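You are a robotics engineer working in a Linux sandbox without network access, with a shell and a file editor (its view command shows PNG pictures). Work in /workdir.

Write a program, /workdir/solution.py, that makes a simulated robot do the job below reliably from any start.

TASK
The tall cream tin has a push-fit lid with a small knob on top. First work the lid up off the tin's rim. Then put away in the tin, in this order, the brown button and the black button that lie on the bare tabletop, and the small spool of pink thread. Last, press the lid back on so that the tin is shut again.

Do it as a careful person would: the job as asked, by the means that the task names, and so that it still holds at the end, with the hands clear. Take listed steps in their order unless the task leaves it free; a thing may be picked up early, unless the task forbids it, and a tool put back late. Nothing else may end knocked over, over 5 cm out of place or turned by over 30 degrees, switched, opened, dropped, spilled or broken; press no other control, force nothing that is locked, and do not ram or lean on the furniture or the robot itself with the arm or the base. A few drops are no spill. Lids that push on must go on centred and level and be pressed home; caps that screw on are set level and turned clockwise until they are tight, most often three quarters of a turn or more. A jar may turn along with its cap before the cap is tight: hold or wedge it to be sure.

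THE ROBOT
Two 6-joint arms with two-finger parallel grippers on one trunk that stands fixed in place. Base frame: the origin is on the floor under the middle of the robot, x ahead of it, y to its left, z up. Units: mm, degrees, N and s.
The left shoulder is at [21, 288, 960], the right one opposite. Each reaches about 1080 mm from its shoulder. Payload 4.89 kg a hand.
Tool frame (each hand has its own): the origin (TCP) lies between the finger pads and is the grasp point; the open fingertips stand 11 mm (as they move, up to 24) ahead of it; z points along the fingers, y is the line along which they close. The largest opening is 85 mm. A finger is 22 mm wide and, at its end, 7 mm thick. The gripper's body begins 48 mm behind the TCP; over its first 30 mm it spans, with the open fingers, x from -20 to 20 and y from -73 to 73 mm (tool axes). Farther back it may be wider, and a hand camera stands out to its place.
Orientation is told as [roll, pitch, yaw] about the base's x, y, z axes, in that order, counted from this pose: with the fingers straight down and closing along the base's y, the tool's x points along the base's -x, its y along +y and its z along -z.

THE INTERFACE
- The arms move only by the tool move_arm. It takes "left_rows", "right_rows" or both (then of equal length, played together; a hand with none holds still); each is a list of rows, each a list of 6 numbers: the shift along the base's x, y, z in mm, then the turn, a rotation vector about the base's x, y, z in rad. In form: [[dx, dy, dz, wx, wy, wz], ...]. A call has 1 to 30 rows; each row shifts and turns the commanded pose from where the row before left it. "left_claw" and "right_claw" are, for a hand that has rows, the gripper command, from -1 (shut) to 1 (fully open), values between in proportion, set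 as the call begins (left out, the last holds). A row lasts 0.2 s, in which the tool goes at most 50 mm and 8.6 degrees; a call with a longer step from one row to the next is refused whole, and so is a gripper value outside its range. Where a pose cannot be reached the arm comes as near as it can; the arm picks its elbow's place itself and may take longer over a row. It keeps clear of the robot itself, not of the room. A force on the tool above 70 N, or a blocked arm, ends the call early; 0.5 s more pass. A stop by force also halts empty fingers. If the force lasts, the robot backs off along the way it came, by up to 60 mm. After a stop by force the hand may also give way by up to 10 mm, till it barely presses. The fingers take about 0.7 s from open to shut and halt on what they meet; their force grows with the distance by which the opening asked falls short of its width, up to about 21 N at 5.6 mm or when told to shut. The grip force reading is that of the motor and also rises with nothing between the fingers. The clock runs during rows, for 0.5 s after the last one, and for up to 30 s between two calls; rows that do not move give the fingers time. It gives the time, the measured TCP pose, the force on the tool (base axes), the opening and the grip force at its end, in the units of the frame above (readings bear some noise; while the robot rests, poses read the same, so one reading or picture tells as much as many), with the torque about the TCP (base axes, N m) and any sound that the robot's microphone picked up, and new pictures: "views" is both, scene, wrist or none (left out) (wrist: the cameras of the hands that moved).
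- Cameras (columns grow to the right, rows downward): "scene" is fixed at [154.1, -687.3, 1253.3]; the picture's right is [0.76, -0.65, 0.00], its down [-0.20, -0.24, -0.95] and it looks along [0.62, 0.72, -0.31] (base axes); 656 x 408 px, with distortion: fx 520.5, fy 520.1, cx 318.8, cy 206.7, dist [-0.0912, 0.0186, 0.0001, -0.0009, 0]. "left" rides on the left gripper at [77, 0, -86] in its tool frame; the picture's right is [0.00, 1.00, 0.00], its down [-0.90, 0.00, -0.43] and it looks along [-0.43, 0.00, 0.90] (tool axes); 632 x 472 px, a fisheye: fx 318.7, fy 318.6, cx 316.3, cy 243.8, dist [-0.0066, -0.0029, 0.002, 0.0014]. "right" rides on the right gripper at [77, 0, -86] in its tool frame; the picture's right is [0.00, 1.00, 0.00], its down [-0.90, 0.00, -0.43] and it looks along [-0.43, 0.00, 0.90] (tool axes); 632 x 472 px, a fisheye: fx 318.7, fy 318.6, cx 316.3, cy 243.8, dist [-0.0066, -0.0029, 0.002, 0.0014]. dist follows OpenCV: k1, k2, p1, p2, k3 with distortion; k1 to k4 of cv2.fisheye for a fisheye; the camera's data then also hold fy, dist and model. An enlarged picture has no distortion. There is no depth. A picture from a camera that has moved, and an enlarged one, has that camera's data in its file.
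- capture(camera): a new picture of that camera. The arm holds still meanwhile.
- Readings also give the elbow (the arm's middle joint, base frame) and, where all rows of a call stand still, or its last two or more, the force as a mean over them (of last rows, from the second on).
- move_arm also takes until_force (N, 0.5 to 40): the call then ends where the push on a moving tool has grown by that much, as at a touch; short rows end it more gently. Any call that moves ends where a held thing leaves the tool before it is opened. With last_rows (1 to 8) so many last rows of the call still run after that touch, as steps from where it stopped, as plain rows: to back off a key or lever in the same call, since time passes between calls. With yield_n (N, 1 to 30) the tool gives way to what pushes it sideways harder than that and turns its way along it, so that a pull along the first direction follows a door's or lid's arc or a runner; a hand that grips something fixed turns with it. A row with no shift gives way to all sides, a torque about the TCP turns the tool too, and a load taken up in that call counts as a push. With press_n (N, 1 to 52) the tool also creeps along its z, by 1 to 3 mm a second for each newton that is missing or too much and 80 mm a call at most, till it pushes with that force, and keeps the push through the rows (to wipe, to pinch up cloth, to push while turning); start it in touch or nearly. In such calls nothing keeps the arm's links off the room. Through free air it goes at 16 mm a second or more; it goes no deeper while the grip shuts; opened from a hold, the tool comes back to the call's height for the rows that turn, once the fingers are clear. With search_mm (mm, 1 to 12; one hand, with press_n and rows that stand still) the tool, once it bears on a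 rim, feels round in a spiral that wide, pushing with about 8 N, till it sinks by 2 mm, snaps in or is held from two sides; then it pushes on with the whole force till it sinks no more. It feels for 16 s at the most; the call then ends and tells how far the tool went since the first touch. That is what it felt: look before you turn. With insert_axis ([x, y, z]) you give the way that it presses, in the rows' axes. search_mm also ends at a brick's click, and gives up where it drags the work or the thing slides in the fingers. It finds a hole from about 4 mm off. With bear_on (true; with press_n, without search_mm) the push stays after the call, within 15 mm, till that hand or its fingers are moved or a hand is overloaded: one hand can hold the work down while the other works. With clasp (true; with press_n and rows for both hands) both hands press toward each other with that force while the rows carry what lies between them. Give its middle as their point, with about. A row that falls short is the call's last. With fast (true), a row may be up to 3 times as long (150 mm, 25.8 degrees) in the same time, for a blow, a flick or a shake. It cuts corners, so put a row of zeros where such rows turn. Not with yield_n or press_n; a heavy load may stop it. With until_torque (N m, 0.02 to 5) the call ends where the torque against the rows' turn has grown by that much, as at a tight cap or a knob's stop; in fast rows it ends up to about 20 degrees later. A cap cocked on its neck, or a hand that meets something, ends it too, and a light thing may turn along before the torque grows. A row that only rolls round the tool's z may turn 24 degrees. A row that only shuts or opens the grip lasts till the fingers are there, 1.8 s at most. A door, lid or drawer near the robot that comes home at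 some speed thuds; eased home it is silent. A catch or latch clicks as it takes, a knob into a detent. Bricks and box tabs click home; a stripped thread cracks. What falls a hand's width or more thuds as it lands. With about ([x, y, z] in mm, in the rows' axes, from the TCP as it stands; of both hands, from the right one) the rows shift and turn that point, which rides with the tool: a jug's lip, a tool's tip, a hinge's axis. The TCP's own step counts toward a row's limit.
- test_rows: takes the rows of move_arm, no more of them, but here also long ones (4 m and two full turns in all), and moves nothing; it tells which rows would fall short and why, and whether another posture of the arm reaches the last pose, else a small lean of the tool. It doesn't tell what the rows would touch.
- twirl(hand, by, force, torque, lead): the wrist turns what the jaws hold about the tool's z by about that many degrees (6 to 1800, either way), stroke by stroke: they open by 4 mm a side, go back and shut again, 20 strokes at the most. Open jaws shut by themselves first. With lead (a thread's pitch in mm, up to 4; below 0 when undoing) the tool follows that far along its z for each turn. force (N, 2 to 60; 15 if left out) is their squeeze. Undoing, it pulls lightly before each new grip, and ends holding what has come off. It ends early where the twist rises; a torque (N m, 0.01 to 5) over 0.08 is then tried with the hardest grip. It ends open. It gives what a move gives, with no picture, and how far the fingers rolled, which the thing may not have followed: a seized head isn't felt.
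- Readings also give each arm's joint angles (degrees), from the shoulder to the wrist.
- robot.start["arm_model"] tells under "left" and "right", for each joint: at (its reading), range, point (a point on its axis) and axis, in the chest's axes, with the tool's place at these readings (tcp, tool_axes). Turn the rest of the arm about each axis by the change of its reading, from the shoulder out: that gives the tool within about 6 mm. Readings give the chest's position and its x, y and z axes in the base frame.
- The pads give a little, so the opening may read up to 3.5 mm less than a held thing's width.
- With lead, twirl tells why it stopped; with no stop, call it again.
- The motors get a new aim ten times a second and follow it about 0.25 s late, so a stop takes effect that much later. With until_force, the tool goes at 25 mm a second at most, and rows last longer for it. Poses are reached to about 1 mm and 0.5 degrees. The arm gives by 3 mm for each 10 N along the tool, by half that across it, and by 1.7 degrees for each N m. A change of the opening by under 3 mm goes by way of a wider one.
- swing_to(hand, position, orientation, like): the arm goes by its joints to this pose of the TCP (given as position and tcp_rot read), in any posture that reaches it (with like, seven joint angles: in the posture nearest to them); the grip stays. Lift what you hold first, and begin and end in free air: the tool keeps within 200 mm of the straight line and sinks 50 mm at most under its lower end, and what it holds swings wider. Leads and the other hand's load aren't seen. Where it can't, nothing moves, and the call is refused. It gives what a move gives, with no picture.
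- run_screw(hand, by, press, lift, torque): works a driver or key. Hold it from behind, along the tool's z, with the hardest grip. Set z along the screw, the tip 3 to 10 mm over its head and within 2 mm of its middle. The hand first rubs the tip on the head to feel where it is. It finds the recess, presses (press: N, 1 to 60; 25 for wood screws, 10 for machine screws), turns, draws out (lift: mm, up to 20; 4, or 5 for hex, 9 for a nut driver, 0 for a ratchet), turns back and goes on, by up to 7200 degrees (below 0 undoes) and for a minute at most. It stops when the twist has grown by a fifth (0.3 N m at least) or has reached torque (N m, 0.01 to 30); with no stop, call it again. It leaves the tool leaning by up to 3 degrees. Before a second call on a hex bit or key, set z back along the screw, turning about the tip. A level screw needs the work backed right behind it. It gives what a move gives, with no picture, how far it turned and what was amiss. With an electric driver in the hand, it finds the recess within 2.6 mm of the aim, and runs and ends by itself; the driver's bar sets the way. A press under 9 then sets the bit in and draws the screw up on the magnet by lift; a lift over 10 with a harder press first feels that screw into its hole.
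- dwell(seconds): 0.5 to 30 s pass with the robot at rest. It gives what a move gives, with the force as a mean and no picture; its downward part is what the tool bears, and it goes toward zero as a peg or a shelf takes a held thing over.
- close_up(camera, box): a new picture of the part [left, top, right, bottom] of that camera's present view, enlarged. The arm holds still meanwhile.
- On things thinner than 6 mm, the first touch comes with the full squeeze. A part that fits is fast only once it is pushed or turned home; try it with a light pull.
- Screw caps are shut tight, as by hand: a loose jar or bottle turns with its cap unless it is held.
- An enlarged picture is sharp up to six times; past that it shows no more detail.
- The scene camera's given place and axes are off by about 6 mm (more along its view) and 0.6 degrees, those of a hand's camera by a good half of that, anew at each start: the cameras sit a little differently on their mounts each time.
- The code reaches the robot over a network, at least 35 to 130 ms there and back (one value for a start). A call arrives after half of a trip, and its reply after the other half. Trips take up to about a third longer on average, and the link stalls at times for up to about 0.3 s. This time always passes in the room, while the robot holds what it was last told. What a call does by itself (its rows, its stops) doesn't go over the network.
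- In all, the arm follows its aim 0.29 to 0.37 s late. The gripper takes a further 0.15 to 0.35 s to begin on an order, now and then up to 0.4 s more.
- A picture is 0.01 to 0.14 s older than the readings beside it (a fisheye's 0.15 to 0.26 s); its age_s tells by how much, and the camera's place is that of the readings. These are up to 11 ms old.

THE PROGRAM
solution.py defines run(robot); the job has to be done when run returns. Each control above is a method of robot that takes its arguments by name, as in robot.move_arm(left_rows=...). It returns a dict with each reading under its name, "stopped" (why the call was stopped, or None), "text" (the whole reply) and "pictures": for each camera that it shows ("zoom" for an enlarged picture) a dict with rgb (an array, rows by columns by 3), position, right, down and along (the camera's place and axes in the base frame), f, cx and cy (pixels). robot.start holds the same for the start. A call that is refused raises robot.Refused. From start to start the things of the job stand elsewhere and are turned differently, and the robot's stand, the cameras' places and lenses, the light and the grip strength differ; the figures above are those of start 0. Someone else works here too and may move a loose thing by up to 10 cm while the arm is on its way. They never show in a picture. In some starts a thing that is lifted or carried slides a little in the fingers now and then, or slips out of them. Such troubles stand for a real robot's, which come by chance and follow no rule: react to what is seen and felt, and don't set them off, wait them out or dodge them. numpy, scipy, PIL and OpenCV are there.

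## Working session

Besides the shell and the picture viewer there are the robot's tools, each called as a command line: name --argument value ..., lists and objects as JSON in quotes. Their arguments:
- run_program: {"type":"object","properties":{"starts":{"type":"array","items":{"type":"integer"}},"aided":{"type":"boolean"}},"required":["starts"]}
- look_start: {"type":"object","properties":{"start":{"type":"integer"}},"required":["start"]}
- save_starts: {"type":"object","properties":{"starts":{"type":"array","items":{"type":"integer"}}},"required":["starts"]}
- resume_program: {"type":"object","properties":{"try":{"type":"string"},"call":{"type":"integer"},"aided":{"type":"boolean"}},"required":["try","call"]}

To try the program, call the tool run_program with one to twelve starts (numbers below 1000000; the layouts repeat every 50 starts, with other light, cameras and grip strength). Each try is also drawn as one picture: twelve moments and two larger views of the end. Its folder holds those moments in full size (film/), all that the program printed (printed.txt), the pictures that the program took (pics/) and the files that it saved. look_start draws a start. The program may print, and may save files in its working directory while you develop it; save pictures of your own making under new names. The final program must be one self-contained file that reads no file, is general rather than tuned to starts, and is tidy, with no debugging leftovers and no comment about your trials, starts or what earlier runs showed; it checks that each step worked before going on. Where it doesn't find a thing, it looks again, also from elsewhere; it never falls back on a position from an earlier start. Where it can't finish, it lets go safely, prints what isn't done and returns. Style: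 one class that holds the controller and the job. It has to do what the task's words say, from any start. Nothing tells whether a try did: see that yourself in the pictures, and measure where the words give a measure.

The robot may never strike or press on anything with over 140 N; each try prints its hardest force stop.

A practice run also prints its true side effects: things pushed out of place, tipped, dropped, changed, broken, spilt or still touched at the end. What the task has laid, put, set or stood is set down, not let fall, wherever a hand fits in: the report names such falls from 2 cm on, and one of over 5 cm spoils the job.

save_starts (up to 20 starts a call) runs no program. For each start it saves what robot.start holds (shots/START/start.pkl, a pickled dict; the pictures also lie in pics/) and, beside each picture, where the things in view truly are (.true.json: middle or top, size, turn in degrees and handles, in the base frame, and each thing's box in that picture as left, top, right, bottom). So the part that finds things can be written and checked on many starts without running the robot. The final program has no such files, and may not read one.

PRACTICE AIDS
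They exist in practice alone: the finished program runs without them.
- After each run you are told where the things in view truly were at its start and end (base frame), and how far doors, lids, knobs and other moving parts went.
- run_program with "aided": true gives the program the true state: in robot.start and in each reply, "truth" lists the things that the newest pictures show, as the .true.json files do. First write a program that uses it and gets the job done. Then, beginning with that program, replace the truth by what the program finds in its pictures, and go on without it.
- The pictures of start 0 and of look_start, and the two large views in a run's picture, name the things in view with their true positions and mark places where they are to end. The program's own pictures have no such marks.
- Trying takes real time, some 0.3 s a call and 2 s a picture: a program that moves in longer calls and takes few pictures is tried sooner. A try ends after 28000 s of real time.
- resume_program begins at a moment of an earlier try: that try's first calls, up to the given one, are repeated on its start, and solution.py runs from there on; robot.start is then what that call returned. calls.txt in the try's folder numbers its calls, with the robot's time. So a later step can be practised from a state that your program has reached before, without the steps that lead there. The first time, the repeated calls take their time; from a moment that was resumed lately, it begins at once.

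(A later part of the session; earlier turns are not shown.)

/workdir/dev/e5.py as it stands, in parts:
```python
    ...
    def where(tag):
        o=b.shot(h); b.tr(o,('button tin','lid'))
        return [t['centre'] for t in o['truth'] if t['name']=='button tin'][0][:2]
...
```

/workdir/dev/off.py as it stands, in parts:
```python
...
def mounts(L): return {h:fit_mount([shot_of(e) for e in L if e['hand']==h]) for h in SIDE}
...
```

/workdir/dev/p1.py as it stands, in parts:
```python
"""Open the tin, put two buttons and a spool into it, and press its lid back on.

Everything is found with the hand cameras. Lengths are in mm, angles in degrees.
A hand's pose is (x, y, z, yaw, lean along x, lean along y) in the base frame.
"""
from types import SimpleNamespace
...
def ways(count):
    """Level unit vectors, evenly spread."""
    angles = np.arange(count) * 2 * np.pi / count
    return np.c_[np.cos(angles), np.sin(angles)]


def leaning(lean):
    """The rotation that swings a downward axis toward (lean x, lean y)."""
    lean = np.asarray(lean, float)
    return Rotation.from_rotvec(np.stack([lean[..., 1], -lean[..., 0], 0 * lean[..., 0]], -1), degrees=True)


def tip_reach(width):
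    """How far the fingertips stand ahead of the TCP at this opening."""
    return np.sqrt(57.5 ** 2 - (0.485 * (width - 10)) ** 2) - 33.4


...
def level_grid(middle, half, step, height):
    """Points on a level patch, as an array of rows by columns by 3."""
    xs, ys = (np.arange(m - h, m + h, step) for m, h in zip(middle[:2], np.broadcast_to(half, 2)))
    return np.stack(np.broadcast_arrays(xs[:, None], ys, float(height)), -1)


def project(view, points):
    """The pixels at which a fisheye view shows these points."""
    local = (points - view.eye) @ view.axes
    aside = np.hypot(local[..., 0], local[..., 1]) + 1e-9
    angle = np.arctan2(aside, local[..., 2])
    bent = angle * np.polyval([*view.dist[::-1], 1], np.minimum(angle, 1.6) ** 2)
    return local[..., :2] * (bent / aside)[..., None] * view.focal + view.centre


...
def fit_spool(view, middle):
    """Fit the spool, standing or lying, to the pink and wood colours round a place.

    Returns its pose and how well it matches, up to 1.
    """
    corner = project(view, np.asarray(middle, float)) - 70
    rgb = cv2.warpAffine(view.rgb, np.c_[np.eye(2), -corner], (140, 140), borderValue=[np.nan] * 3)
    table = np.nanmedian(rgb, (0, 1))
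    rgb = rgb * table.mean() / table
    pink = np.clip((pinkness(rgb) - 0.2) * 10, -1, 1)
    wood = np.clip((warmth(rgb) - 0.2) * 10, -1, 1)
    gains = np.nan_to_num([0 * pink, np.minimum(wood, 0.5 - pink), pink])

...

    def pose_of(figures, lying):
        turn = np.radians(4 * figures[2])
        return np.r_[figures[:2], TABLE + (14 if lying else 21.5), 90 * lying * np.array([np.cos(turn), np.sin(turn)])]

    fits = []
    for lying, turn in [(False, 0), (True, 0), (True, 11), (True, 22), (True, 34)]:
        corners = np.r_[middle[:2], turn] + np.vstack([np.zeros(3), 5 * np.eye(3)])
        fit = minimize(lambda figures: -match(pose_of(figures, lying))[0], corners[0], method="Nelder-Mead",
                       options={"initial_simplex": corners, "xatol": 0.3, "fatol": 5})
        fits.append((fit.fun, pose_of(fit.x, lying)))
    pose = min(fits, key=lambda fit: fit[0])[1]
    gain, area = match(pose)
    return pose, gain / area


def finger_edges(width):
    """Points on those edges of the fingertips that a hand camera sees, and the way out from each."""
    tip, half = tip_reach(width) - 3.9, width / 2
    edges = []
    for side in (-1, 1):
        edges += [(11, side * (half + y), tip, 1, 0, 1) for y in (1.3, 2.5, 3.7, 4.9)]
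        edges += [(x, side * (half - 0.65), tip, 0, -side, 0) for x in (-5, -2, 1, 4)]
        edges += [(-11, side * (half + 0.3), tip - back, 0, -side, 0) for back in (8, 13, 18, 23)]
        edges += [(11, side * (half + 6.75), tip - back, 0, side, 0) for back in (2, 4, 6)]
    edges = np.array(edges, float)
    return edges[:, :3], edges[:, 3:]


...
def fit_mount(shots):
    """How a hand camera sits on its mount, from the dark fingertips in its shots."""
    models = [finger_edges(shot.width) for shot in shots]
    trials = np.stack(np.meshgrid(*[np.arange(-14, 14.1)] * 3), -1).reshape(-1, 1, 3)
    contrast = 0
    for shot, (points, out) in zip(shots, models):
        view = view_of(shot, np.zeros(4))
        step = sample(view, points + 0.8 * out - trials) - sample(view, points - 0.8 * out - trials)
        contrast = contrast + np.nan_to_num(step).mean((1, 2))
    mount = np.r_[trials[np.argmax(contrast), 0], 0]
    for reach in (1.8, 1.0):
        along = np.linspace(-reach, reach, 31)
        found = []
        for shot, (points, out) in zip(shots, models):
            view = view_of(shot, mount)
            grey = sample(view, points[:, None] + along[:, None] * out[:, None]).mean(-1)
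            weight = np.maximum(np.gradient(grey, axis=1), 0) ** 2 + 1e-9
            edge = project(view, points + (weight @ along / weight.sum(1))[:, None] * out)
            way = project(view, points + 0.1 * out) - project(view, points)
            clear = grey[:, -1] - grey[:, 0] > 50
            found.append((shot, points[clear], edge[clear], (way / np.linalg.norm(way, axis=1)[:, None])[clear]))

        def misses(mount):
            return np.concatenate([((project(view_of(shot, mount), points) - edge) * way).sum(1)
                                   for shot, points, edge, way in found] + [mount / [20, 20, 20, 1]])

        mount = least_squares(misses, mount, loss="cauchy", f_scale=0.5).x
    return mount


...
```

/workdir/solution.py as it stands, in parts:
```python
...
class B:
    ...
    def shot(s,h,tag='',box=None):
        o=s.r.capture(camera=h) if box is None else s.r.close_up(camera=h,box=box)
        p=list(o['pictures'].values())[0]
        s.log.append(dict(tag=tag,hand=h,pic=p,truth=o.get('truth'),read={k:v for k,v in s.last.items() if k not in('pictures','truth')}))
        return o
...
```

View /workdir/view/a.jpg

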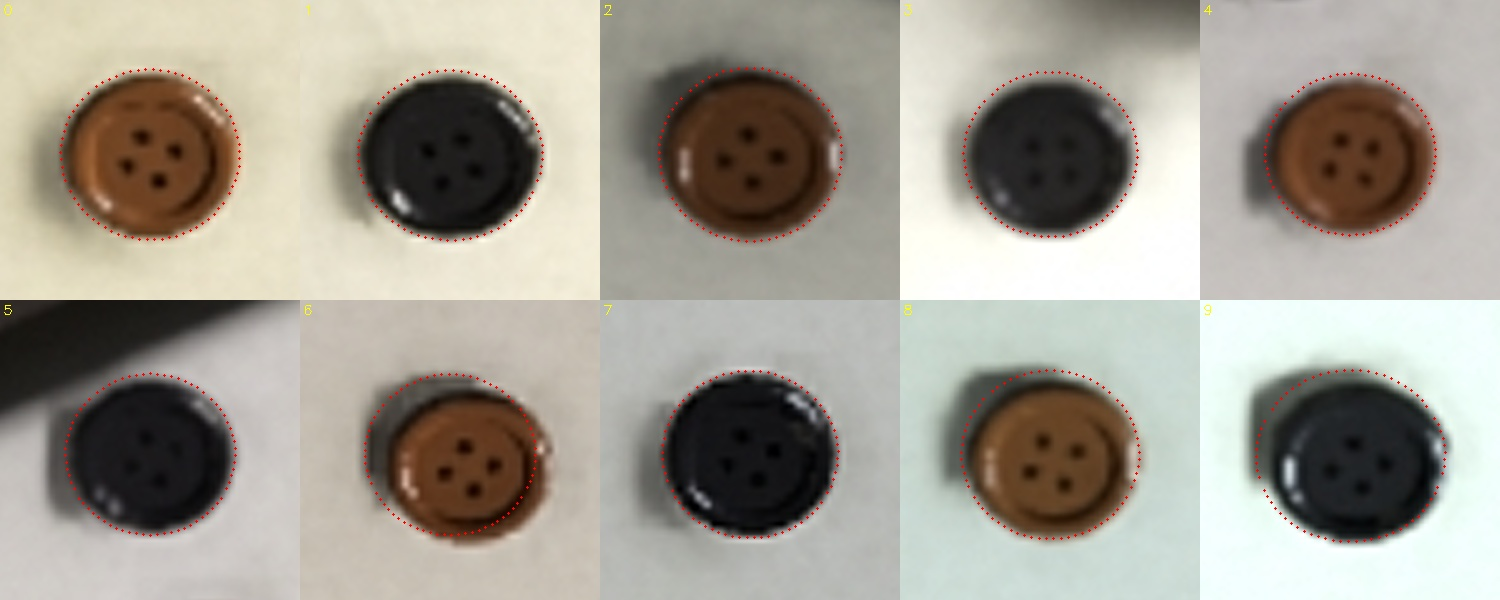

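View /workdir/view/b.jpg

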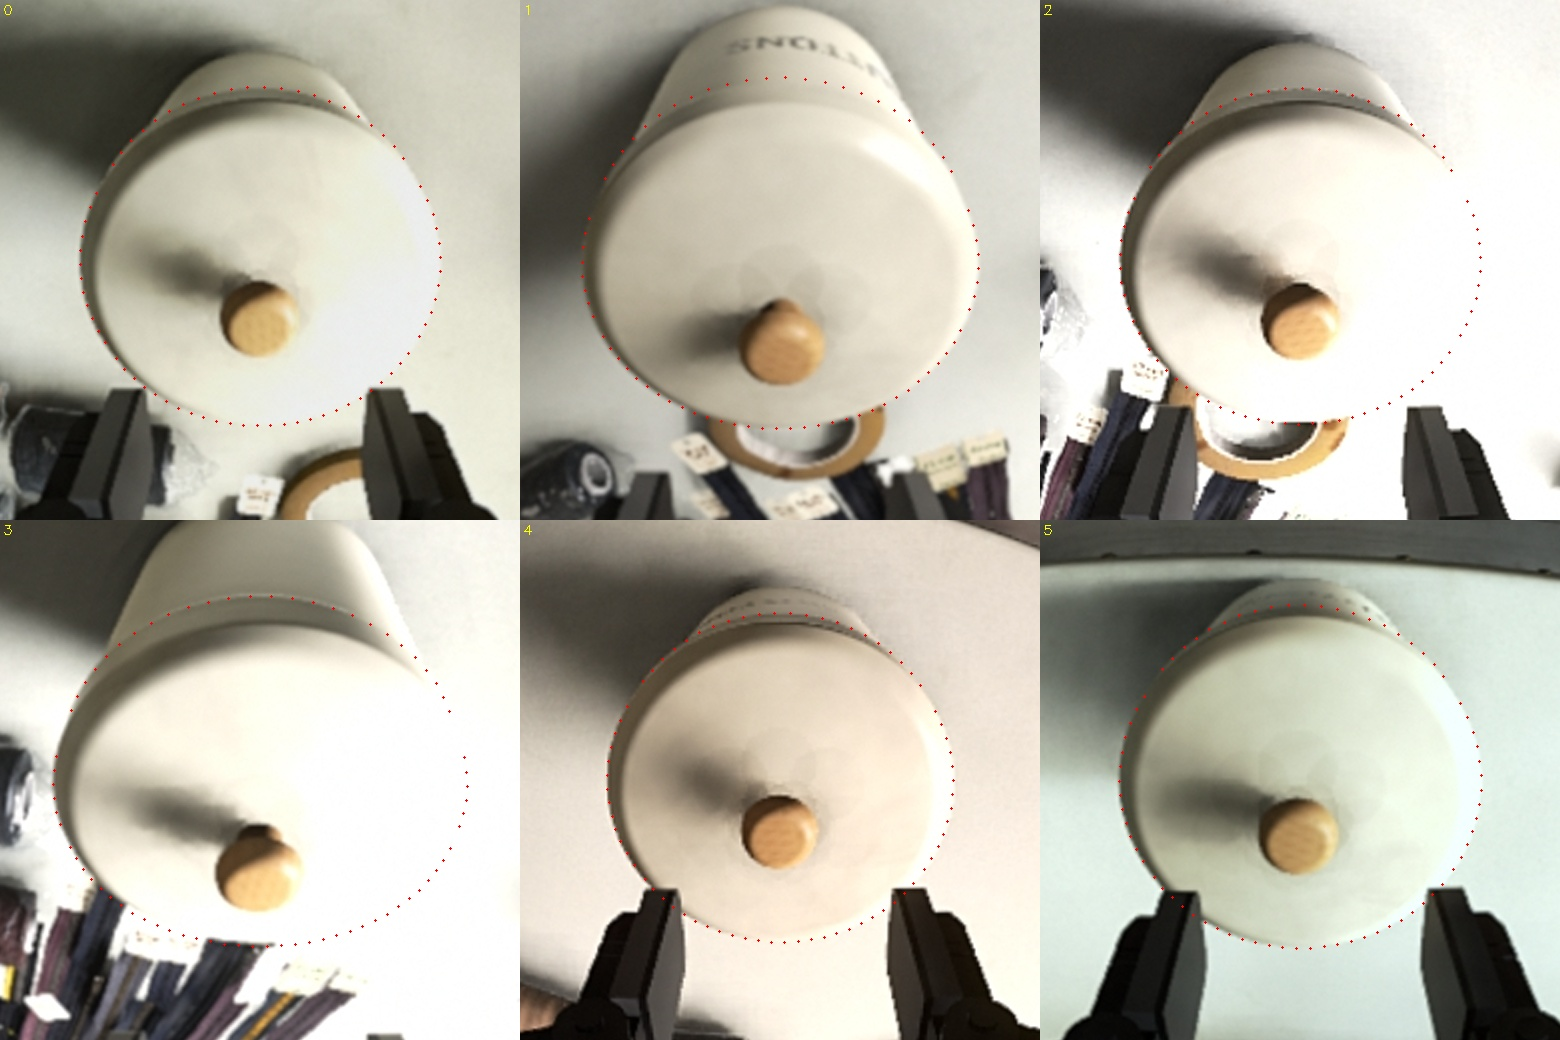

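```bash
cd /workdir && cat > dev/sol.py <<'E'
"""Open the tin, put two buttons and a spool into it, and press its lid back on.

Everything is found with the hand cameras. Lengths are in mm, angles in degrees, all in the base frame.
A hand's pose is (x, y, z, yaw, lean x, lean y); a thing's pose is (x, y, z, lean x, lean y).
"""
from types import SimpleNamespace

import cv2
import numpy as np
from scipy import ndimage
from scipy.optimize import least_squares, minimize
from scipy.spatial.transform import Rotation

# The robot.
SIDE = {"left": 1, "right": -1}
ARM_BASE = {"left": np.array([60.0, 420.0, 960.0]), "right": np.array([60.0, -420.0, 960.0])}
LONGEST_STRETCH = 803.0
DOWN = np.diag([-1.0, 1.0, -1.0])
CAMERA_PLACE = np.array([76.5, 0.0, -86.5])
CAMERA_AXES = Rotation.from_euler("xyz", [-25.5, 0, 90], degrees=True).as_matrix()

# The table and the things. A shape is a list of rings (radius, height).
TABLE = 760.0
WORK_MIDDLE, WORK_HALF = (860, -30), (270, 610)
RIM = TABLE + 135
LID_HOME = RIM - 14
TRANSIT = RIM + 80
TIN = [(53, 0), (53, 135)]
MOUTH = [(52.2, 135)]
LID = [(56, 0.5), (55.4, 15), (53, 19.5), (48, 23), (11, 27)]
KNOB = [(9, 35.5), (10.7, 38), (10.6, 41), (9, 43.3)]
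KNOB_MIDDLE, KNOB_TOP = 39.0, 44.0
BUTTON = [(10.2, 0.4), (10.8, 2), (10.2, 3.6)]
SPOOL = [(14, -21.5), (14, 21.5)]
SPOOL_PARTS = [[(14, -21.5), (14, -17)], [(13, -17), (13, 17)], [(14, 17), (14, 21.5)]]
SHAPES = {"tin": [TIN], "lid": [LID, KNOB], "spool": [SPOOL], "brown button": [BUTTON], "black button": [BUTTON]}
ORDER = ("brown button", "black button", "spool")


# ---------------------------------------------------------------- geometry

def ways(count):
    """Level unit vectors, evenly spread."""
    return direction(np.arange(count) * 360 / count)


def direction(angle):
    return np.stack([np.cos(np.radians(angle)), np.sin(np.radians(angle))], -1)


def distance(a, b):
    """The level distance between places or poses."""
    return np.linalg.norm(np.asarray(a)[..., :2] - np.asarray(b)[..., :2], axis=-1)


def raised(pose, by):
    return pose + by * np.eye(np.shape(pose)[-1])[2]


def leaning(lean):
    """The rotation that swings a downward axis toward (lean x, lean y)."""
    return Rotation.from_rotvec(np.asarray(lean) @ [[0, -1.0, 0], [1, 0, 0]], degrees=True)


def tool_axes(pose):
    spin = Rotation.from_rotvec(pose[..., 3:4] * [0, 0, 1], degrees=True)
    return (leaning(pose[..., 4:]) * spin).as_matrix() @ DOWN


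def hand_pose(point, yaw, tilt, offset=(0, 0, 0)):
    """The poses, tilted about the closing line, that bring an offset in the tool frame to a point."""
    yaw, tilt, _ = np.broadcast_arrays(yaw, tilt, np.asarray(point)[..., 0])
    pose = np.concatenate([np.zeros(yaw.shape + (3,)), yaw[..., None], tilt[..., None] * direction(yaw)], -1)
    pose[..., :3] = point - (tool_axes(pose) @ np.asarray(offset, float)[..., None])[..., 0]
    return pose


def heading(hand, point):
    """The bearing of a point from an arm's base."""
    way = np.asarray(point)[..., :2] - ARM_BASE[hand][:2]
    return np.degrees(np.arctan2(way[..., 1], way[..., 0]))


def in_reach(hand, pose):
    """Whether the upper arm and the forearm span the way to the wrist in these poses."""
    along = tool_axes(pose)[..., 2]
    wrist = pose[..., :3] - 242 * along
    swing = heading(hand, wrist) + SIDE[hand] * np.degrees(np.arcsin(134 / distance(wrist, ARM_BASE[hand])))
    across = direction(swing + 90) @ np.eye(2, 3)
    link = np.cross(along, across)
    link *= 100 / np.linalg.norm(link, axis=-1, keepdims=True)
    return np.linalg.norm(wrist - link + SIDE[hand] * 134 * across - ARM_BASE[hand], axis=-1) <= LONGEST_STRETCH


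def leant_to_reach(hand, poses):
    """These poses, with the hand leaning outward as far as each one needs."""
    poses = np.array(poses, float)
    for _ in range(80):
        short = ~in_reach(hand, poses)
        if not short.any():
            break
        poses[..., 4:] += 0.5 * short[..., None] * direction(heading(hand, poses))
    return poses


def tip_reach(width):
    """How far the fingertips stand ahead of the TCP at this opening."""
    return np.sqrt(57.5 ** 2 - (0.485 * (width - 10)) ** 2) - 33.4


def pad_point(width, tilt, over):
    """The middle, in the tool frame, of a level line across the pads, so far over their lowest corner."""
    sine, cosine = np.sin(np.radians(abs(tilt))), np.cos(np.radians(tilt))
    inward = np.minimum(11, over / (2 * sine + 1e-9))
    return np.stack([np.sign(tilt) * (11 - inward), 0 * tilt, tip_reach(width) - (over - inward * sine) / cosine], -1)


def hand_balls(width):
    """The hand as rows of (x, y, z, radius) in the tool frame; the last six are its body and camera."""
    tip, half = tip_reach(width), width / 2
    balls = [(x, half + 3.5, tip - back, 4) for x in (-7.5, 0, 7.5) for back in (4, 12, 20, 28)]
    balls += [(x, half + 9, tip - back, 5) for x in (-7, 7) for back in (17, 24, 31)]
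    balls += [(x, half + 8, tip - 38, 9) for x in (-4, 4)] + [(x, 7, -58, 10) for x in (-10, 10)]
    joints = [(half + 12, tip - 44), (half + 26, tip - 51), (56 + width / 12, -64 - width / 3.6)]
    for start, end in zip(joints, joints[1:]):
        balls += [(x, y, z, 9) for x in (-5, 5) for y, z in np.linspace(start, end, 5)]
    balls += [(x, y, z, 10) for x in (-10, 10) for y, z in np.linspace((half + 4, tip - 50), (16, -62), 4)]
    balls += [(x, -y, z, radius) for x, y, z, radius in balls]
    balls += [(0, 0, z, 45) for z in (-110, -135, -160, -190)] + [(50, 0, -100, 24), (80, 0, -94, 26)]
    return np.array(balls, float)


def carried(balls, pose):
    """Where the centres of balls on a hand are, in each of some poses."""
    return pose[..., None, :3] + balls[:, :3] @ np.swapaxes(tool_axes(pose), -1, -2)


def body_points(shape, pose, count=72):
    """Points on the rings of a shape in this pose."""
    points = np.vstack([np.c_[radius * ways(count), np.full(count, height)] for radius, height in shape])
    return leaning(pose[3:]).apply(points) + pose[:3]


def level_grid(middle, half, step, height):
    """Points on a level patch, as an array of rows by columns by 3."""
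    xs, ys = (np.arange(m - h, m + h, step) for m, h in zip(middle[:2], np.broadcast_to(half, 2)))
    return np.stack(np.broadcast_arrays(xs[:, None], ys, float(height)), -1)


# ---------------------------------------------------------------- pictures

def lens_view(shot, mount, place=np.zeros(3), axes=np.eye(3)):
    """A shot as a view. mount is how far the camera sits off its given place (x, y, z, roll)."""
    picture = shot.picture
    roll = Rotation.from_euler("z", mount[3], degrees=True).as_matrix()
    return SimpleNamespace(rgb=picture["rgb"].astype(np.float32), eye=place + axes @ (CAMERA_PLACE + mount[:3]),
                           axes=axes @ CAMERA_AXES @ roll, focal=np.array([picture["f"], picture["fy"]]),
                           centre=np.array([picture["cx"], picture["cy"]]), dist=picture["dist"])


def room_view(shot, mount):
    """A shot as a view in the base frame, with the hand and the lens's rim blanked out."""
    view = lens_view(shot, mount, shot.pose[:3], tool_axes(shot.pose))
    balls = hand_balls(shot.width)[:-6]
    centres = carried(balls, shot.pose)
    sizes = 1.1 * (balls[:, 3] + 1) * view.focal[0] / np.linalg.norm(centres - view.eye, axis=1) + 1
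    for pixel, size in zip(project(view, centres), sizes):
        cv2.circle(view.rgb, (int(pixel[0]), int(pixel[1])), int(size), [np.nan] * 3, -1)
    rows, columns = np.indices(view.rgb.shape[:2])
    right, down = (columns - view.centre[0]) / view.focal[0], (rows - view.centre[1]) / view.focal[1]
    view.rgb[(np.hypot(right, down) > 1.05) | (down > 0.52)] = np.nan
    return view


def project(view, points):
    """The pixels at which a fisheye view shows these points."""
    local = (points - view.eye) @ view.axes
    aside = np.hypot(local[..., 0], local[..., 1]) + 1e-9
    angle = np.arctan2(aside, local[..., 2])
    bent = angle * np.polyval([*view.dist[::-1], 1], np.minimum(angle, 1.6) ** 2)
    return local[..., :2] * (bent / aside)[..., None] * view.focal + view.centre


def sample(view, points):
    """The colours that a view shows at an array of points; NaN where they are hidden."""
    pixels = project(view, points).astype(np.float32)
    return cv2.remap(view.rgb, pixels, None, cv2.INTER_LINEAR, borderValue=[np.nan] * 3)


def fill_hull(image, pixels, value):
    cv2.fillConvexPoly(image, cv2.convexHull(np.round(pixels * 16).astype(np.int32)), value, shift=4)


def without(view, things):
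    """A copy of a view in which these things (poses by name) are blanked out."""
    rgb = view.rgb.copy()
    for name, pose in things.items():
        for shape in SHAPES[name]:
            grown = [(radius + 2, height) for radius, height in shape]
            fill_hull(rgb, project(view, body_points(grown, pose)), [np.nan] * 3)
    return SimpleNamespace(**{**vars(view), "rgb": rgb})


def facing(views, point):
    """Those views that show a point from well above it, nearest first."""
    views = [view for view in views if distance(view.eye, point) < 1.5 * (view.eye[2] - point[2])
             and np.isfinite(sample(view, level_grid(point, 12, 4, point[2]))).mean() > 0.5]
    return sorted(views, key=lambda view: np.linalg.norm(view.eye - point[:3]))


def darkness(rgb):
    return -np.log(rgb.mean(-1) + 10)


def warmth(rgb):
    return np.log((rgb[..., 0] + 6) / (rgb[..., 2] + 6))


def pinkness(rgb):
    red, green, blue = np.moveaxis(np.log(rgb + 6), -1, 0)
    return np.minimum(red - green, 2 * (blue - green) + 0.4)


def mean_of(maps):
    """The mean of several views' maps, over those views that show each place."""
    return np.nansum(maps, 0) / np.maximum(np.isfinite(maps).sum(0), 1)


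def find_discs(views, grid, quality, inner, outer, least):
    """Places on a grid where a quality of the colour is higher on an inner ring than on an outer, best first."""
    step = grid[0, 1, 1] - grid[0, 0, 1]
    maps = []
    for view in views:
        layer = quality(sample(view, grid))
        rings = [[cv2.warpAffine(layer, np.c_[np.eye(2), radius * way / step], layer.shape[::-1], borderValue=np.nan)
                  for way in ways(16)] for radius in (inner, outer)]
        drops = np.sort(np.subtract(*rings), 0)
        seen = np.isfinite(drops).sum(0)
        weakest = np.take_along_axis(drops, seen[None] // 4, 0)[0]
        maps.append(np.where(seen > 8, np.maximum(weakest, 0), np.nan))
    support = np.minimum(np.isfinite(maps).sum(0) + 1, 4) / min(len(views) + 1, 4)
    score = ndimage.gaussian_filter(mean_of(maps) * support, 1)
    peak = (score == ndimage.maximum_filter(score, 11)) & (score > least)
    return grid[peak][np.argsort(-score[peak])][:8]


def fit_outline(view, shape, pose, slack=(50, 50, 0.01, 0.01, 0.01), reach=6):
    """Fit a round body to the edges in a view; slack tells how free each figure of its pose is.

    Returns the pose, and the share of the outline in view that lies on an edge.
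    """
    outward, start = ways(72), np.array(pose, float)
    height = start[2] + shape[0][1]
    pixel = np.linalg.norm(view.eye - [*start[:2], height]) / view.focal[0]
    along = np.arange(-reach - 4 * pixel, reach + 4 * pixel, pixel / 3)

    def outline(pose):
        rays = body_points(shape, pose) - view.eye
        flat = view.eye[:2] + rays[:, :2] * (height - view.eye[2]) / rays[:, 2:]
        return flat[np.argmax(flat @ outward.T, 0)]

    def edges(points):
        line = points[:, None] + along[:, None] * outward[:, None]
        rgb = np.log(sample(view, np.dstack([line, np.full(line.shape[:2], height)])) + 40)
        slope = np.linalg.norm(ndimage.gaussian_filter1d(rgb, 1.5, 1, order=1, truncate=2.5), axis=-1)
        return np.nan_to_num(slope), np.isfinite(slope[:, abs(along) < 2 * pixel]).all(1)

    def misses(pose):
        return np.r_[((outline(pose) * outward).sum(1) - found)[sharp] / pixel, (pose - start) / slack]

    pose, rows = start.copy(), np.arange(len(outward))
    shifts = level_grid([0, 0], reach, pixel / 1.5, 0)[..., :2].reshape(-1, 2)
    shifts = shifts[np.linalg.norm(shifts, axis=1) < reach]
    votes = np.sqrt(edges(outline(pose))[0])[rows, np.searchsorted(along, shifts @ outward.T)].sum(1)
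    pose[:2] += shifts[np.argmax(votes)]
    for window in (4 * pixel, 2.5 * pixel):
        points = outline(pose)
        slope, seen = edges(points)
        best = np.argmax(slope * (abs(along) < window), 1).clip(1, len(along) - 2)
        before, top, after = (slope[rows, best + i] for i in (-1, 0, 1))
        sharp = seen & (top > 0.005) & (top >= before) & (top > after)
        offset = along[best] + pixel / 6 * (before - after) / np.minimum(before + after - 2 * top, -1e-9)
        found = (points * outward).sum(1) + offset
        pose = least_squares(misses, pose, loss="cauchy", f_scale=0.7, x_scale=np.minimum(slack, 1)).x
    return pose, (abs(misses(pose)[:-5]) < 1.2).sum() / max(seen.sum(), 30)


def fit_spool(views, middle):
    """Fit the spool, standing or lying, to the pink and wood colours round a place.

    Returns its pose and how well it matches, up to 1.
    """
    patches = []
    for view in views:
        corner = project(view, middle) - 70
        rgb = cv2.warpAffine(view.rgb, np.c_[np.eye(2), -corner], (140, 140), borderValue=[np.nan] * 3)
        table = np.nanpercentile(rgb, 70, (0, 1)) + 1
        rgb = rgb * table.mean() / table
        pink = np.clip((pinkness(rgb) - 0.2) * 10, -1, 1)
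        wood = np.clip((rgb[..., 0] - rgb[..., 2] - 20) / 12, -1, 1)
        patches.append((view, corner, np.nan_to_num([0 * pink, np.minimum(wood, 0.5 - pink), pink, -(pink + 1) / 2])))

    def match(pose):
        parts = [body_points(part, pose, 16) for part in SPOOL_PARTS]
        halo = body_points([(21, -28), (21, 28)], pose, 12)
        gain, area = np.zeros(4), np.ones(4)
        for view, corner, gains in patches:
            labels = np.zeros((140, 140), np.uint8)
            fill_hull(labels, project(view, halo) - corner, 3)
            above = leaning(pose[3:]).apply([0, 0, 1]) @ (view.eye - pose[:3])
            for index in (0, 1, 2) if above > 17 else (2, 1, 0) if above < -17 else (1, 0, 2):
                fill_hull(labels, project(view, parts[index]) - corner, 1 + index % 2)
            gain += np.bincount(labels.ravel(), np.take_along_axis(gains, labels[None], 0).ravel(), 4)
            area += np.bincount(labels.ravel(), minlength=4)
        return gain, area

    def pose_of(figures, lying):
        return np.r_[figures[:2], TABLE + (14 if lying else 21.5), 90 * lying * direction(4 * figures[2])]

    fits = []
    for lying, turn in [(False, 0), (True, 0), (True, 11), (True, 22), (True, 34)]:
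        simplex = np.r_[middle[:2], turn] + np.vstack([np.zeros(3), 5 * np.eye(3)])
        fit = minimize(lambda figures: -match(pose_of(figures, lying))[0].sum(), simplex[0], method="Nelder-Mead",
                       options={"initial_simplex": simplex, "xatol": 0.4, "fatol": 10, "maxfev": 90})
        fits.append((fit.fun, pose_of(fit.x, lying)))
    pose = min(fits, key=lambda fit: fit[0])[1]
    gain, area = match(pose)
    return pose, min(gain.sum() / area[1:3].sum(), gain[2] / area[2] + 0.3, gain[1] / area[1] + 0.5)


def finger_edges(width):
    """Points on those edges of the fingertips that a hand camera sees, and the way out from each."""
    tip, half = tip_reach(width) - 3.9, width / 2
    edges = []
    for side in (-1, 1):
        edges += [(11, side * (half + y), tip, 1, 0, 1) for y in (1.3, 2.5, 3.7, 4.9)]
        edges += [(x, side * (half - 0.65), tip, 0, -side, 0) for x in (-5, -2, 1, 4)]
        edges += [(-11, side * (half + 0.3), tip - back, 0, -side, 0) for back in (8, 13, 18, 23)]
        edges += [(11, side * (half + 6.75), tip - back, 0, side, 0) for back in (2, 4, 6)]
    return np.hsplit(np.array(edges, float), 2)


def fit_mount(shots):
    """How a hand camera sits on its mount, from the dark fingertips in its shots."""
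    models = [finger_edges(shot.width) for shot in shots]
    trials = np.stack(np.meshgrid(*[np.arange(-15, 15.1)] * 3), -1).reshape(-1, 1, 3)
    contrast = 0
    for shot, (points, out) in zip(shots, models):
        view = lens_view(shot, np.zeros(4))
        step = sample(view, points + 0.8 * out - trials) - sample(view, points - 0.8 * out - trials)
        contrast = contrast + np.nan_to_num(step).mean((1, 2))

    def misses(mount):
        return np.concatenate([((project(lens_view(shot, mount), points) - edge) * way).sum(1)
                               for shot, points, edge, way in found] + [mount / [20, 20, 20, 1]])

    mount = np.r_[trials[np.argmax(contrast), 0], 0]
    for reach in (1.8, 1.0):
        along, found = np.linspace(-reach, reach, 31), []
        for shot, (points, out) in zip(shots, models):
            view = lens_view(shot, mount)
            grey = sample(view, points[:, None] + along[:, None] * out[:, None]).mean(-1)
            weight = np.maximum(np.gradient(grey, axis=1), 0) ** 2 + 1e-9
            edge = project(view, points + (weight @ along / weight.sum(1))[:, None] * out)
            way = project(view, points + 0.1 * out) - project(view, points)
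            clear = grey[:, -1] - grey[:, 0] > 50
            found.append((shot, points[clear], edge[clear], (way / np.linalg.norm(way, axis=1)[:, None])[clear]))
        mount = least_squares(misses, mount, loss="cauchy", f_scale=0.5).x
    return mount


def map_table(views):
    """How far each place of the work area is from the table's edge and from what else is on it."""
    grid, maps = level_grid(WORK_MIDDLE, WORK_HALF, 3, TABLE), []
    for view in views:
        rgb = ndimage.gaussian_filter(sample(view, grid), (0.7, 0.7, 0), truncate=2)
        dark, warm = darkness(rgb), warmth(rgb)
        tint = np.median(np.append(warm[dark < -np.log(140)], 0))
        rough = np.hypot(*np.gradient(dark)) + np.hypot(*np.gradient(warm))
        unlike = (rough > 0.15) | (abs(warm - tint) > 0.28) | (dark > -np.log(50))
        maps.append(np.where(np.isnan(rough), np.nan, unlike))
    seen, unlike = np.isfinite(maps).any(0), mean_of(maps) > 0.5
    labels = ndimage.label(ndimage.binary_opening(seen & ~unlike, iterations=3))[0]
    table = np.zeros(labels.shape, np.uint8)
    fill_hull(table, np.argwhere(labels == 1 + np.argmax(np.bincount(labels.ravel())[1:]))[:, ::-1], 1)
    clutter = ndimage.binary_opening(unlike & ndimage.binary_erosion(table, iterations=2))
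    return SimpleNamespace(grid=grid, edge=3 * ndimage.distance_transform_edt(np.pad(table, 1))[1:-1, 1:-1],
                           clutter=3 * ndimage.distance_transform_edt(~clutter))


def look_up(table, layer, points):
    """A layer of the table's map at these points."""
    cells = np.round((np.asarray(points)[..., :2] - table.grid[0, 0, :2]) / 3).astype(int)
    cells = cells.clip(0, np.subtract(layer.shape, 1))
    return layer[cells[..., 0], cells[..., 1]]


# ---------------------------------------------------------------- the job

class TinJob:
    """Drives both arms through the job."""

    def __init__(self, robot):
        self.robot = robot
        self.reading = robot.start
        self.mounts = {}
        self.table = None
        self.at = {}
        self.load = None
        self.to_do = ["take the lid off", *(f"put the {name} into the tin" for name in ORDER), "press the lid on"]

    def run(self):
        try:
            self.survey()
            self.open_tin()
            self.to_do.pop(0)
            for name in ORDER:
                self.put_away(name)
                self.to_do.pop(0)
            self.shut_tin()
            self.to_do.pop(0)
        except (RuntimeError, self.robot.Refused) as trouble:
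            print(f"Stopped: {trouble}. Not done: {'; '.join(self.to_do)}.")
            self.let_go()
        for hand in SIDE:
            self.rest(hand)
        if not self.to_do:
            print("Done: both buttons and the spool are in the tin, and its lid is pressed home.")

    # Moving

    def pose(self, hand):
        """The hand's measured pose."""
        place = np.array(self.reading[f"{hand}_position"], float)
        turn = Rotation.from_euler("xyz", self.reading[f"{hand}_tcp_rot"], degrees=True)
        along = turn.apply([0, 0, -1])
        aside = np.linalg.norm(along[:2]) + 1e-9
        lean = along[:2] / aside * np.degrees(np.arctan2(aside, -along[2]))
        yaw, bearing = (leaning(lean).inv() * turn).as_rotvec(degrees=True)[2], heading(hand, place)
        return np.r_[place, (yaw - bearing + 180) % 360 - 180 + bearing, lean]

    def width(self, hand):
        return self.reading[f"{hand}_width"]

    def play(self, hand, rows, width=None, **options):
        """Play rows on one hand. False if they were cut short."""
        if width is not None:
            options[f"{hand}_claw"] = float(np.clip(width / 42.5 - 1, -1, 1))
        for first in range(0, len(rows), 30):
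            self.reading = self.robot.move_arm(**{f"{hand}_rows": rows[first:first + 30].tolist()}, **options)
            if self.reading["stopped"]:
                return False
        return True

    def move(self, hand, goal, step=40, width=None, **options):
        """Go straight to a pose, by so many mm a row. False if the hand was stopped on the way."""
        start = self.pose(hand)
        count = int(np.linalg.norm(goal[:3] - start[:3]) / step) + 1
        while True:
            poses = np.vstack([start, leant_to_reach(hand, np.linspace(start, goal, count + 1)[1:])])
            axes = tool_axes(poses)
            turns = Rotation.from_matrix(axes[1:] @ np.swapaxes(axes[:-1], 1, 2)).as_rotvec()
            if np.degrees(np.linalg.norm(turns, axis=1)).max() < 8 or count > 80:
                return self.play(hand, np.c_[np.diff(poses[:, :3], axis=0), turns], width, **options)
            count += 1

    def settle(self, hand, goal, within):
        """Go to a pose, and correct what is left till the hand is so close to it."""
        for _ in range(6):
            if not self.move(hand, goal, step=15):
                return False
            if distance(self.pose(hand), goal) < within:
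                break
        return True

    def rise(self, hand, height=TRANSIT, step=30):
        pose = self.pose(hand)
        return pose[2] > height - 3 or self.move(hand, raised(pose, height - pose[2]), step)

    def travel(self, hand, goal, width=None):
        """Take an empty hand over everything to a pose, with the other arm out of the way."""
        self.rest("left" if hand == "right" else "right")
        if not (self.rise(hand) and self.move(hand, goal, width=width)):
            raise RuntimeError(f"the {hand} arm was stopped on its way")

    def rest(self, hand):
        goal = hand_pose([470, SIDE[hand] * 480, 1130], 0, 0)
        if distance(self.pose(hand), goal) > 30:
            self.rise(hand)
            self.move(hand, goal, step=45)

    def touch(self, hand, goal, force=3):
        """Go slowly toward a pose. True if the hand met something on the way."""
        return not self.move(hand, goal, step=4, until_force=force)

    def grip(self, hand, width):
        self.play(hand, np.zeros((4, 6)), width)

    def holds(self):
        """Whether the load is still between the fingers."""
        if self.load and self.width(self.load.hand) < 2:
            self.load = None
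        return self.load is not None

    # Seeing

    def shoot(self, hand):
        self.play(hand, np.zeros((1, 6)))
        picture = self.robot.capture(camera=hand)["pictures"][hand]
        return SimpleNamespace(picture=picture, pose=self.pose(hand), width=self.width(hand))

    def look(self, hand):
        return room_view(self.shoot(hand), self.mounts[hand])

    def sweep(self):
        """Views of the whole work area from both hands. The first sweep also calibrates their cameras."""
        views = []
        for hand, side in SIDE.items():
            shots = []
            for x, y, z, tilt, width in [(770, 320, 1060, -8, 85), (790, 290, 1110, 20, 85),
                                         (790, 90, 1110, 20, 30), (770, 110, 1060, -8, 30)]:
                self.travel(hand, hand_pose([x, side * y, z], 0, tilt), width)
                shots.append(self.shoot(hand))
            if hand not in self.mounts:
                self.mounts[hand] = fit_mount(shots)
            views += [room_view(shot, self.mounts[hand]) for shot in shots]
        return views

    def look_round(self, place, aside=0):
        """Views of a place from two sides, by the nearer hand."""
        hand, views = min(SIDE, key=lambda hand: distance(place, ARM_BASE[hand])), []
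        bearing = heading(hand, place)
        for side in (-1, 1):
            spot = place[:2] - aside * direction(bearing + 90 * side)
            way = spot - ARM_BASE[hand][:2]
            spot = ARM_BASE[hand][:2] + way * min(1, 930 / np.linalg.norm(way))
            self.travel(hand, hand_pose([*spot, TRANSIT + 30], bearing + 60 * side, 0), 85)
            views.append(self.look(hand))
        return views

    def spot(self, name, views, middle=WORK_MIDDLE, half=WORK_HALF):
        """Look for a thing in these views round a place, and note its pose. False if it isn't seen."""
        others = {other: pose for other, pose in self.at.items() if other != name and "button" not in other}
        if name == "tin":
            pose = self.spot_mouth(views, middle, half)
        elif name == "lid":
            pose = self.spot_lid(views, middle, half)
        elif name == "spool":
            pose = self.spot_spool([without(view, others) for view in views], middle, half)
        else:
            pose = self.spot_button(name, [without(view, others) for view in views], middle, half)
        if pose is None:
            return False
        self.at[name] = pose
        if name == "lid" and pose[2] > LID_HOME - 3:
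            self.at["tin"] = np.r_[pose[:2], TABLE, 0, 0]
        return True

    @staticmethod
    def agreed_fit(views, shape, place, least, **options):
        """The pose of a round body near a place, if its outline fits in most of the nearest views."""
        pose = np.r_[place[:2], place[2] - shape[0][1], 0, 0]
        fits = [fit_outline(view, shape, pose, **options) for view in facing(views, place)[:3]]
        good = [pose for pose, share in fits if share > least]
        return np.mean(good, 0) if 2 * len(good) >= max(len(fits), 1) else None

    def spot_mouth(self, views, middle, half):
        for place in find_discs(views, level_grid(middle, np.add(half, 60), 2.5, RIM), darkness, 46, 60, 0.1):
            pose = self.agreed_fit(views, MOUTH, place, 0.6, reach=10)
            if pose is not None:
                return pose
        return None

    def spot_lid(self, views, middle, half):
        last = self.at.get("lid")
        for foot in (LID_HOME, TABLE) if last is None else (LID_HOME if last[2] > LID_HOME - 3 else TABLE,):
            for place in find_discs(views, level_grid(middle, half, 2, foot + KNOB_MIDDLE), warmth, 6, 18, 0.08):
                pose = self.agreed_fit(views, KNOB, raised(place, KNOB[0][1] - KNOB_MIDDLE), 0.5)
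                if pose is None:
                    continue
                dome = np.array([body_points([(radius, 25)], pose) for radius in (24, 32, 40)])
                plain = [np.nanmean(abs(np.diff(darkness(sample(view, dome)))) < 0.1) for view in facing(views, place)[:3]]
                rim = [fit_outline(view, LID, pose, reach=4)[1] for view in facing(views, place)[:3]]
                if np.mean(plain) > 0.55 and np.mean(rim) > 0.25:
                    return pose
        return None

    def spot_spool(self, views, middle, half):
        places = find_discs(views, level_grid(middle, half, 2, TABLE + 16), pinkness, 5, 30, 0.04)[:4]
        if "spool" in self.at:
            places = [self.at["spool"][:3], *places]
        for place in places:
            near = facing(views, place)[:3]
            if near:
                pose, match = fit_spool(near, place)
                if match > 0.35:
                    return pose
        return None

    def spot_button(self, name, views, middle, half):
        for place in find_discs(views, level_grid(middle, half, 2, TABLE + 2), darkness, 8, 16, 0.25):
            pose = self.agreed_fit(views, BUTTON, raised(place, BUTTON[0][1] - 2), 0.55)
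            if pose is None:
                continue
            rings = np.array([body_points([(radius, 3)], pose) for radius in (5, 7, 9, 18, 21)])
            tints = []
            for view in facing(views, place)[:3]:
                warm = warmth(sample(view, rings))
                tints.append(np.nanmedian(warm[:3]) - np.nanmedian(warm[3:]))
            if (max(tints) > 0.35) == (name == "brown button"):
                return pose
        return None

    def recheck(self, hand, name):
        """Take a look, and update this thing and those round the hand. False if the thing isn't seen."""
        views, seen = [self.look(hand)], []
        for other in [other for other in SHAPES if other in self.at]:
            covered = other == "tin" and self.lid_on()
            if not covered and distance(self.at[other], self.pose(hand)) < 230:
                if self.spot(other, views, self.at[other], 125):
                    seen.append(other)
        return name in seen

    def lid_on(self):
        return "lid" in self.at and self.at["lid"][2] > LID_HOME - 3

    def search(self, name, near=None):
        """Find a thing anew: round a likely place, then all over the table, then behind the tin."""
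        last = self.at.pop(name, None)
        near = last if near is None else near
        looks = [lambda: self.look_round(near)] * (near is not None) + [self.sweep]
        looks += [lambda: self.look_round(self.at["tin"], 130)] * ("tin" in self.at)
        looks += [lambda y=y: self.look_round(np.array([WORK_MIDDLE[0], y]), 60) for y in (300, 0, -300)]
        for look in looks:
            views = look()
            if "tin" in self.at and name != "lid" and not self.lid_on():
                self.spot("tin", views, self.at["tin"], 125)
            if self.spot(name, views):
                return
        raise RuntimeError(f"the {name} is nowhere to be seen")

    def survey(self):
        """Find the things, and map the table round them."""
        views = self.sweep()
        for name in ("lid", *ORDER[::-1]):
            if not self.spot(name, views):
                self.search(name)
        self.table = map_table([without(view, self.at) for view in views])

    # Planning

    def gaps(self, poses, balls, skip=None):
        """How far balls on a hand keep from the things and from the clutter, in each of these poses."""
        centres = carried(balls, poses)

        def gap(aside, top):
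            return (np.hypot(np.maximum(aside, 0), np.maximum(centres[..., 2] - top, 0)) - balls[:, 3]).min(-1)

        things = [np.full(len(poses), 100.0)]
        for name, pose in self.at.items():
            for shape in SHAPES[name] * (name != skip):
                points = body_points(shape, pose, 12)
                things.append(gap(distance(centres, pose) - distance(points, pose).max(), points[:, 2].max()))
        return np.min(things, 0), gap(look_up(self.table, self.table.clutter, centres), TABLE + 80)

    def tilt_over_tin(self, hand):
        """The least tilt with which a hand reaches over the tin, with a load that clears the rim."""
        tilts = np.arange(0, 46.0)
        tin = self.at["tin"]
        fine = in_reach(hand, hand_pose([*tin[:2], RIM + 62], heading(hand, tin), tilts, pad_point(21, tilts, 10.5)))
        return tilts[np.argmax(fine)] if fine.any() else 90

    def tin_hand(self):
        return min(SIDE, key=lambda hand: self.tilt_over_tin(hand) + distance(self.at["tin"], ARM_BASE[hand]) / 1000)

    def serves_tin(self, hand):
        return hand == self.tin_hand() or self.tilt_over_tin(hand) <= 20

    def holds_on(self, name):
        """The ways to hold a thing: (height on it, height over the fingers' lowest corner, width, opening, yaw)."""
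        pose = self.at[name]
        if name == "lid":
            return [(KNOB_MIDDLE, 10.5, 21, 48, None)]
        if name != "spool":
            return [(3, 2.6, 22, 40, None)]
        if not pose[3:].any():
            return [(41, 19, 28, 48, None)]
        axis = np.degrees(np.arctan2(pose[4], pose[3]))
        return [(14, 11, 27, 48, axis), (14, 11, 43, 62, axis + 90)]

    def plan_grasp(self, name, hands=tuple(SIDE)):
        """The best way to pick a thing up: in reach, clear of the rest, and as upright as may be."""
        pose, plans = self.at[name], []
        foot = pose[2] if name == "lid" else TABLE
        for hand in hands:
            bearing = heading(hand, pose)
            tilts = np.arange(self.tilt_over_tin(hand) if name == "lid" else -30, 33.0, 2)
            for height, over, width, opening, yaw in self.holds_on(name) * bool(len(tilts)):
                turns = np.arange(-150, 151, 10) if yaw is None else (yaw - bearing + np.array([180, 0])) % 360 - 180
                turn, tilt = (values.ravel() for values in np.meshgrid(turns, tilts))
                offsets = pad_point(width, tilt, over)
                poses = hand_pose([*pose[:2], foot + height], bearing + turn, tilt, offsets)
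                things, clutter = self.gaps(poses, hand_balls(opening), "tin" if name == "lid" and self.lid_on() else name)
                if name == "lid":
                    things = self.gaps(poses, hand_balls(opening), name)[0] if not self.lid_on() else 0 * things + 100
                cost = abs(tilt) + 0.03 * abs(turn) + 0.2 * width + 12 * (not self.serves_tin(hand))
                cost += 2 * np.maximum(14 - things, 0) + 60 * (things < 3) + 0.7 * np.maximum(14 - clutter, 0)
                cost += 1000 * (~in_reach(hand, raised(poses, 20)) | (abs(turn) > 155))
                best = np.argmin(cost)
                plans.append(SimpleNamespace(name=name, hand=hand, pose=poses[best], tilt=tilt[best], offset=offsets[best],
                                             height=height, width=width, opening=opening, cost=cost[best]))
        plan = min(plans, key=lambda plan: plan.cost, default=None)
        if plan is None or plan.cost > 1000:
            raise RuntimeError(f"the {name} is out of reach")
        return plan

    def load_balls(self):
        """The hand that holds the load, and the load, as balls."""
        load = self.load
        down = tool_axes(load.pose).T @ [0, 0, -1]
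        if load.name == "lid":
            rings = body_points([(46, -29), (20, -29)], np.zeros(5), 16) @ tool_axes(load.pose)
            extra = np.c_[load.offset + rings, np.full(len(rings), 10)]
        elif load.name == "spool":
            extra = [[*(load.offset + down * max(load.height - 21.5, 0)), 26]]
        else:
            extra = [[*load.offset, 12]]
        return np.vstack([hand_balls(load.width + 9), extra])

    def plan_set_down(self):
        """The pose in which to stand the load on free table: the lid aside, a small thing for the other hand."""
        load, table = self.load, self.table
        places = table.grid[::4, ::4].reshape(-1, 3)
        poses = hand_pose(raised(places, load.height), heading(load.hand, places), load.tilt, load.offset)
        size, wanted = (56, 45) if load.name == "lid" else (14, 85)
        room = np.minimum(table.edge, table.clutter)[::4, ::4].ravel() - size
        things, clutter = self.gaps(poses, self.load_balls())
        cost = 3 * np.maximum(wanted - room, 0) + 3 * np.maximum(50 - things, 0) + np.maximum(30 - clutter, 0)
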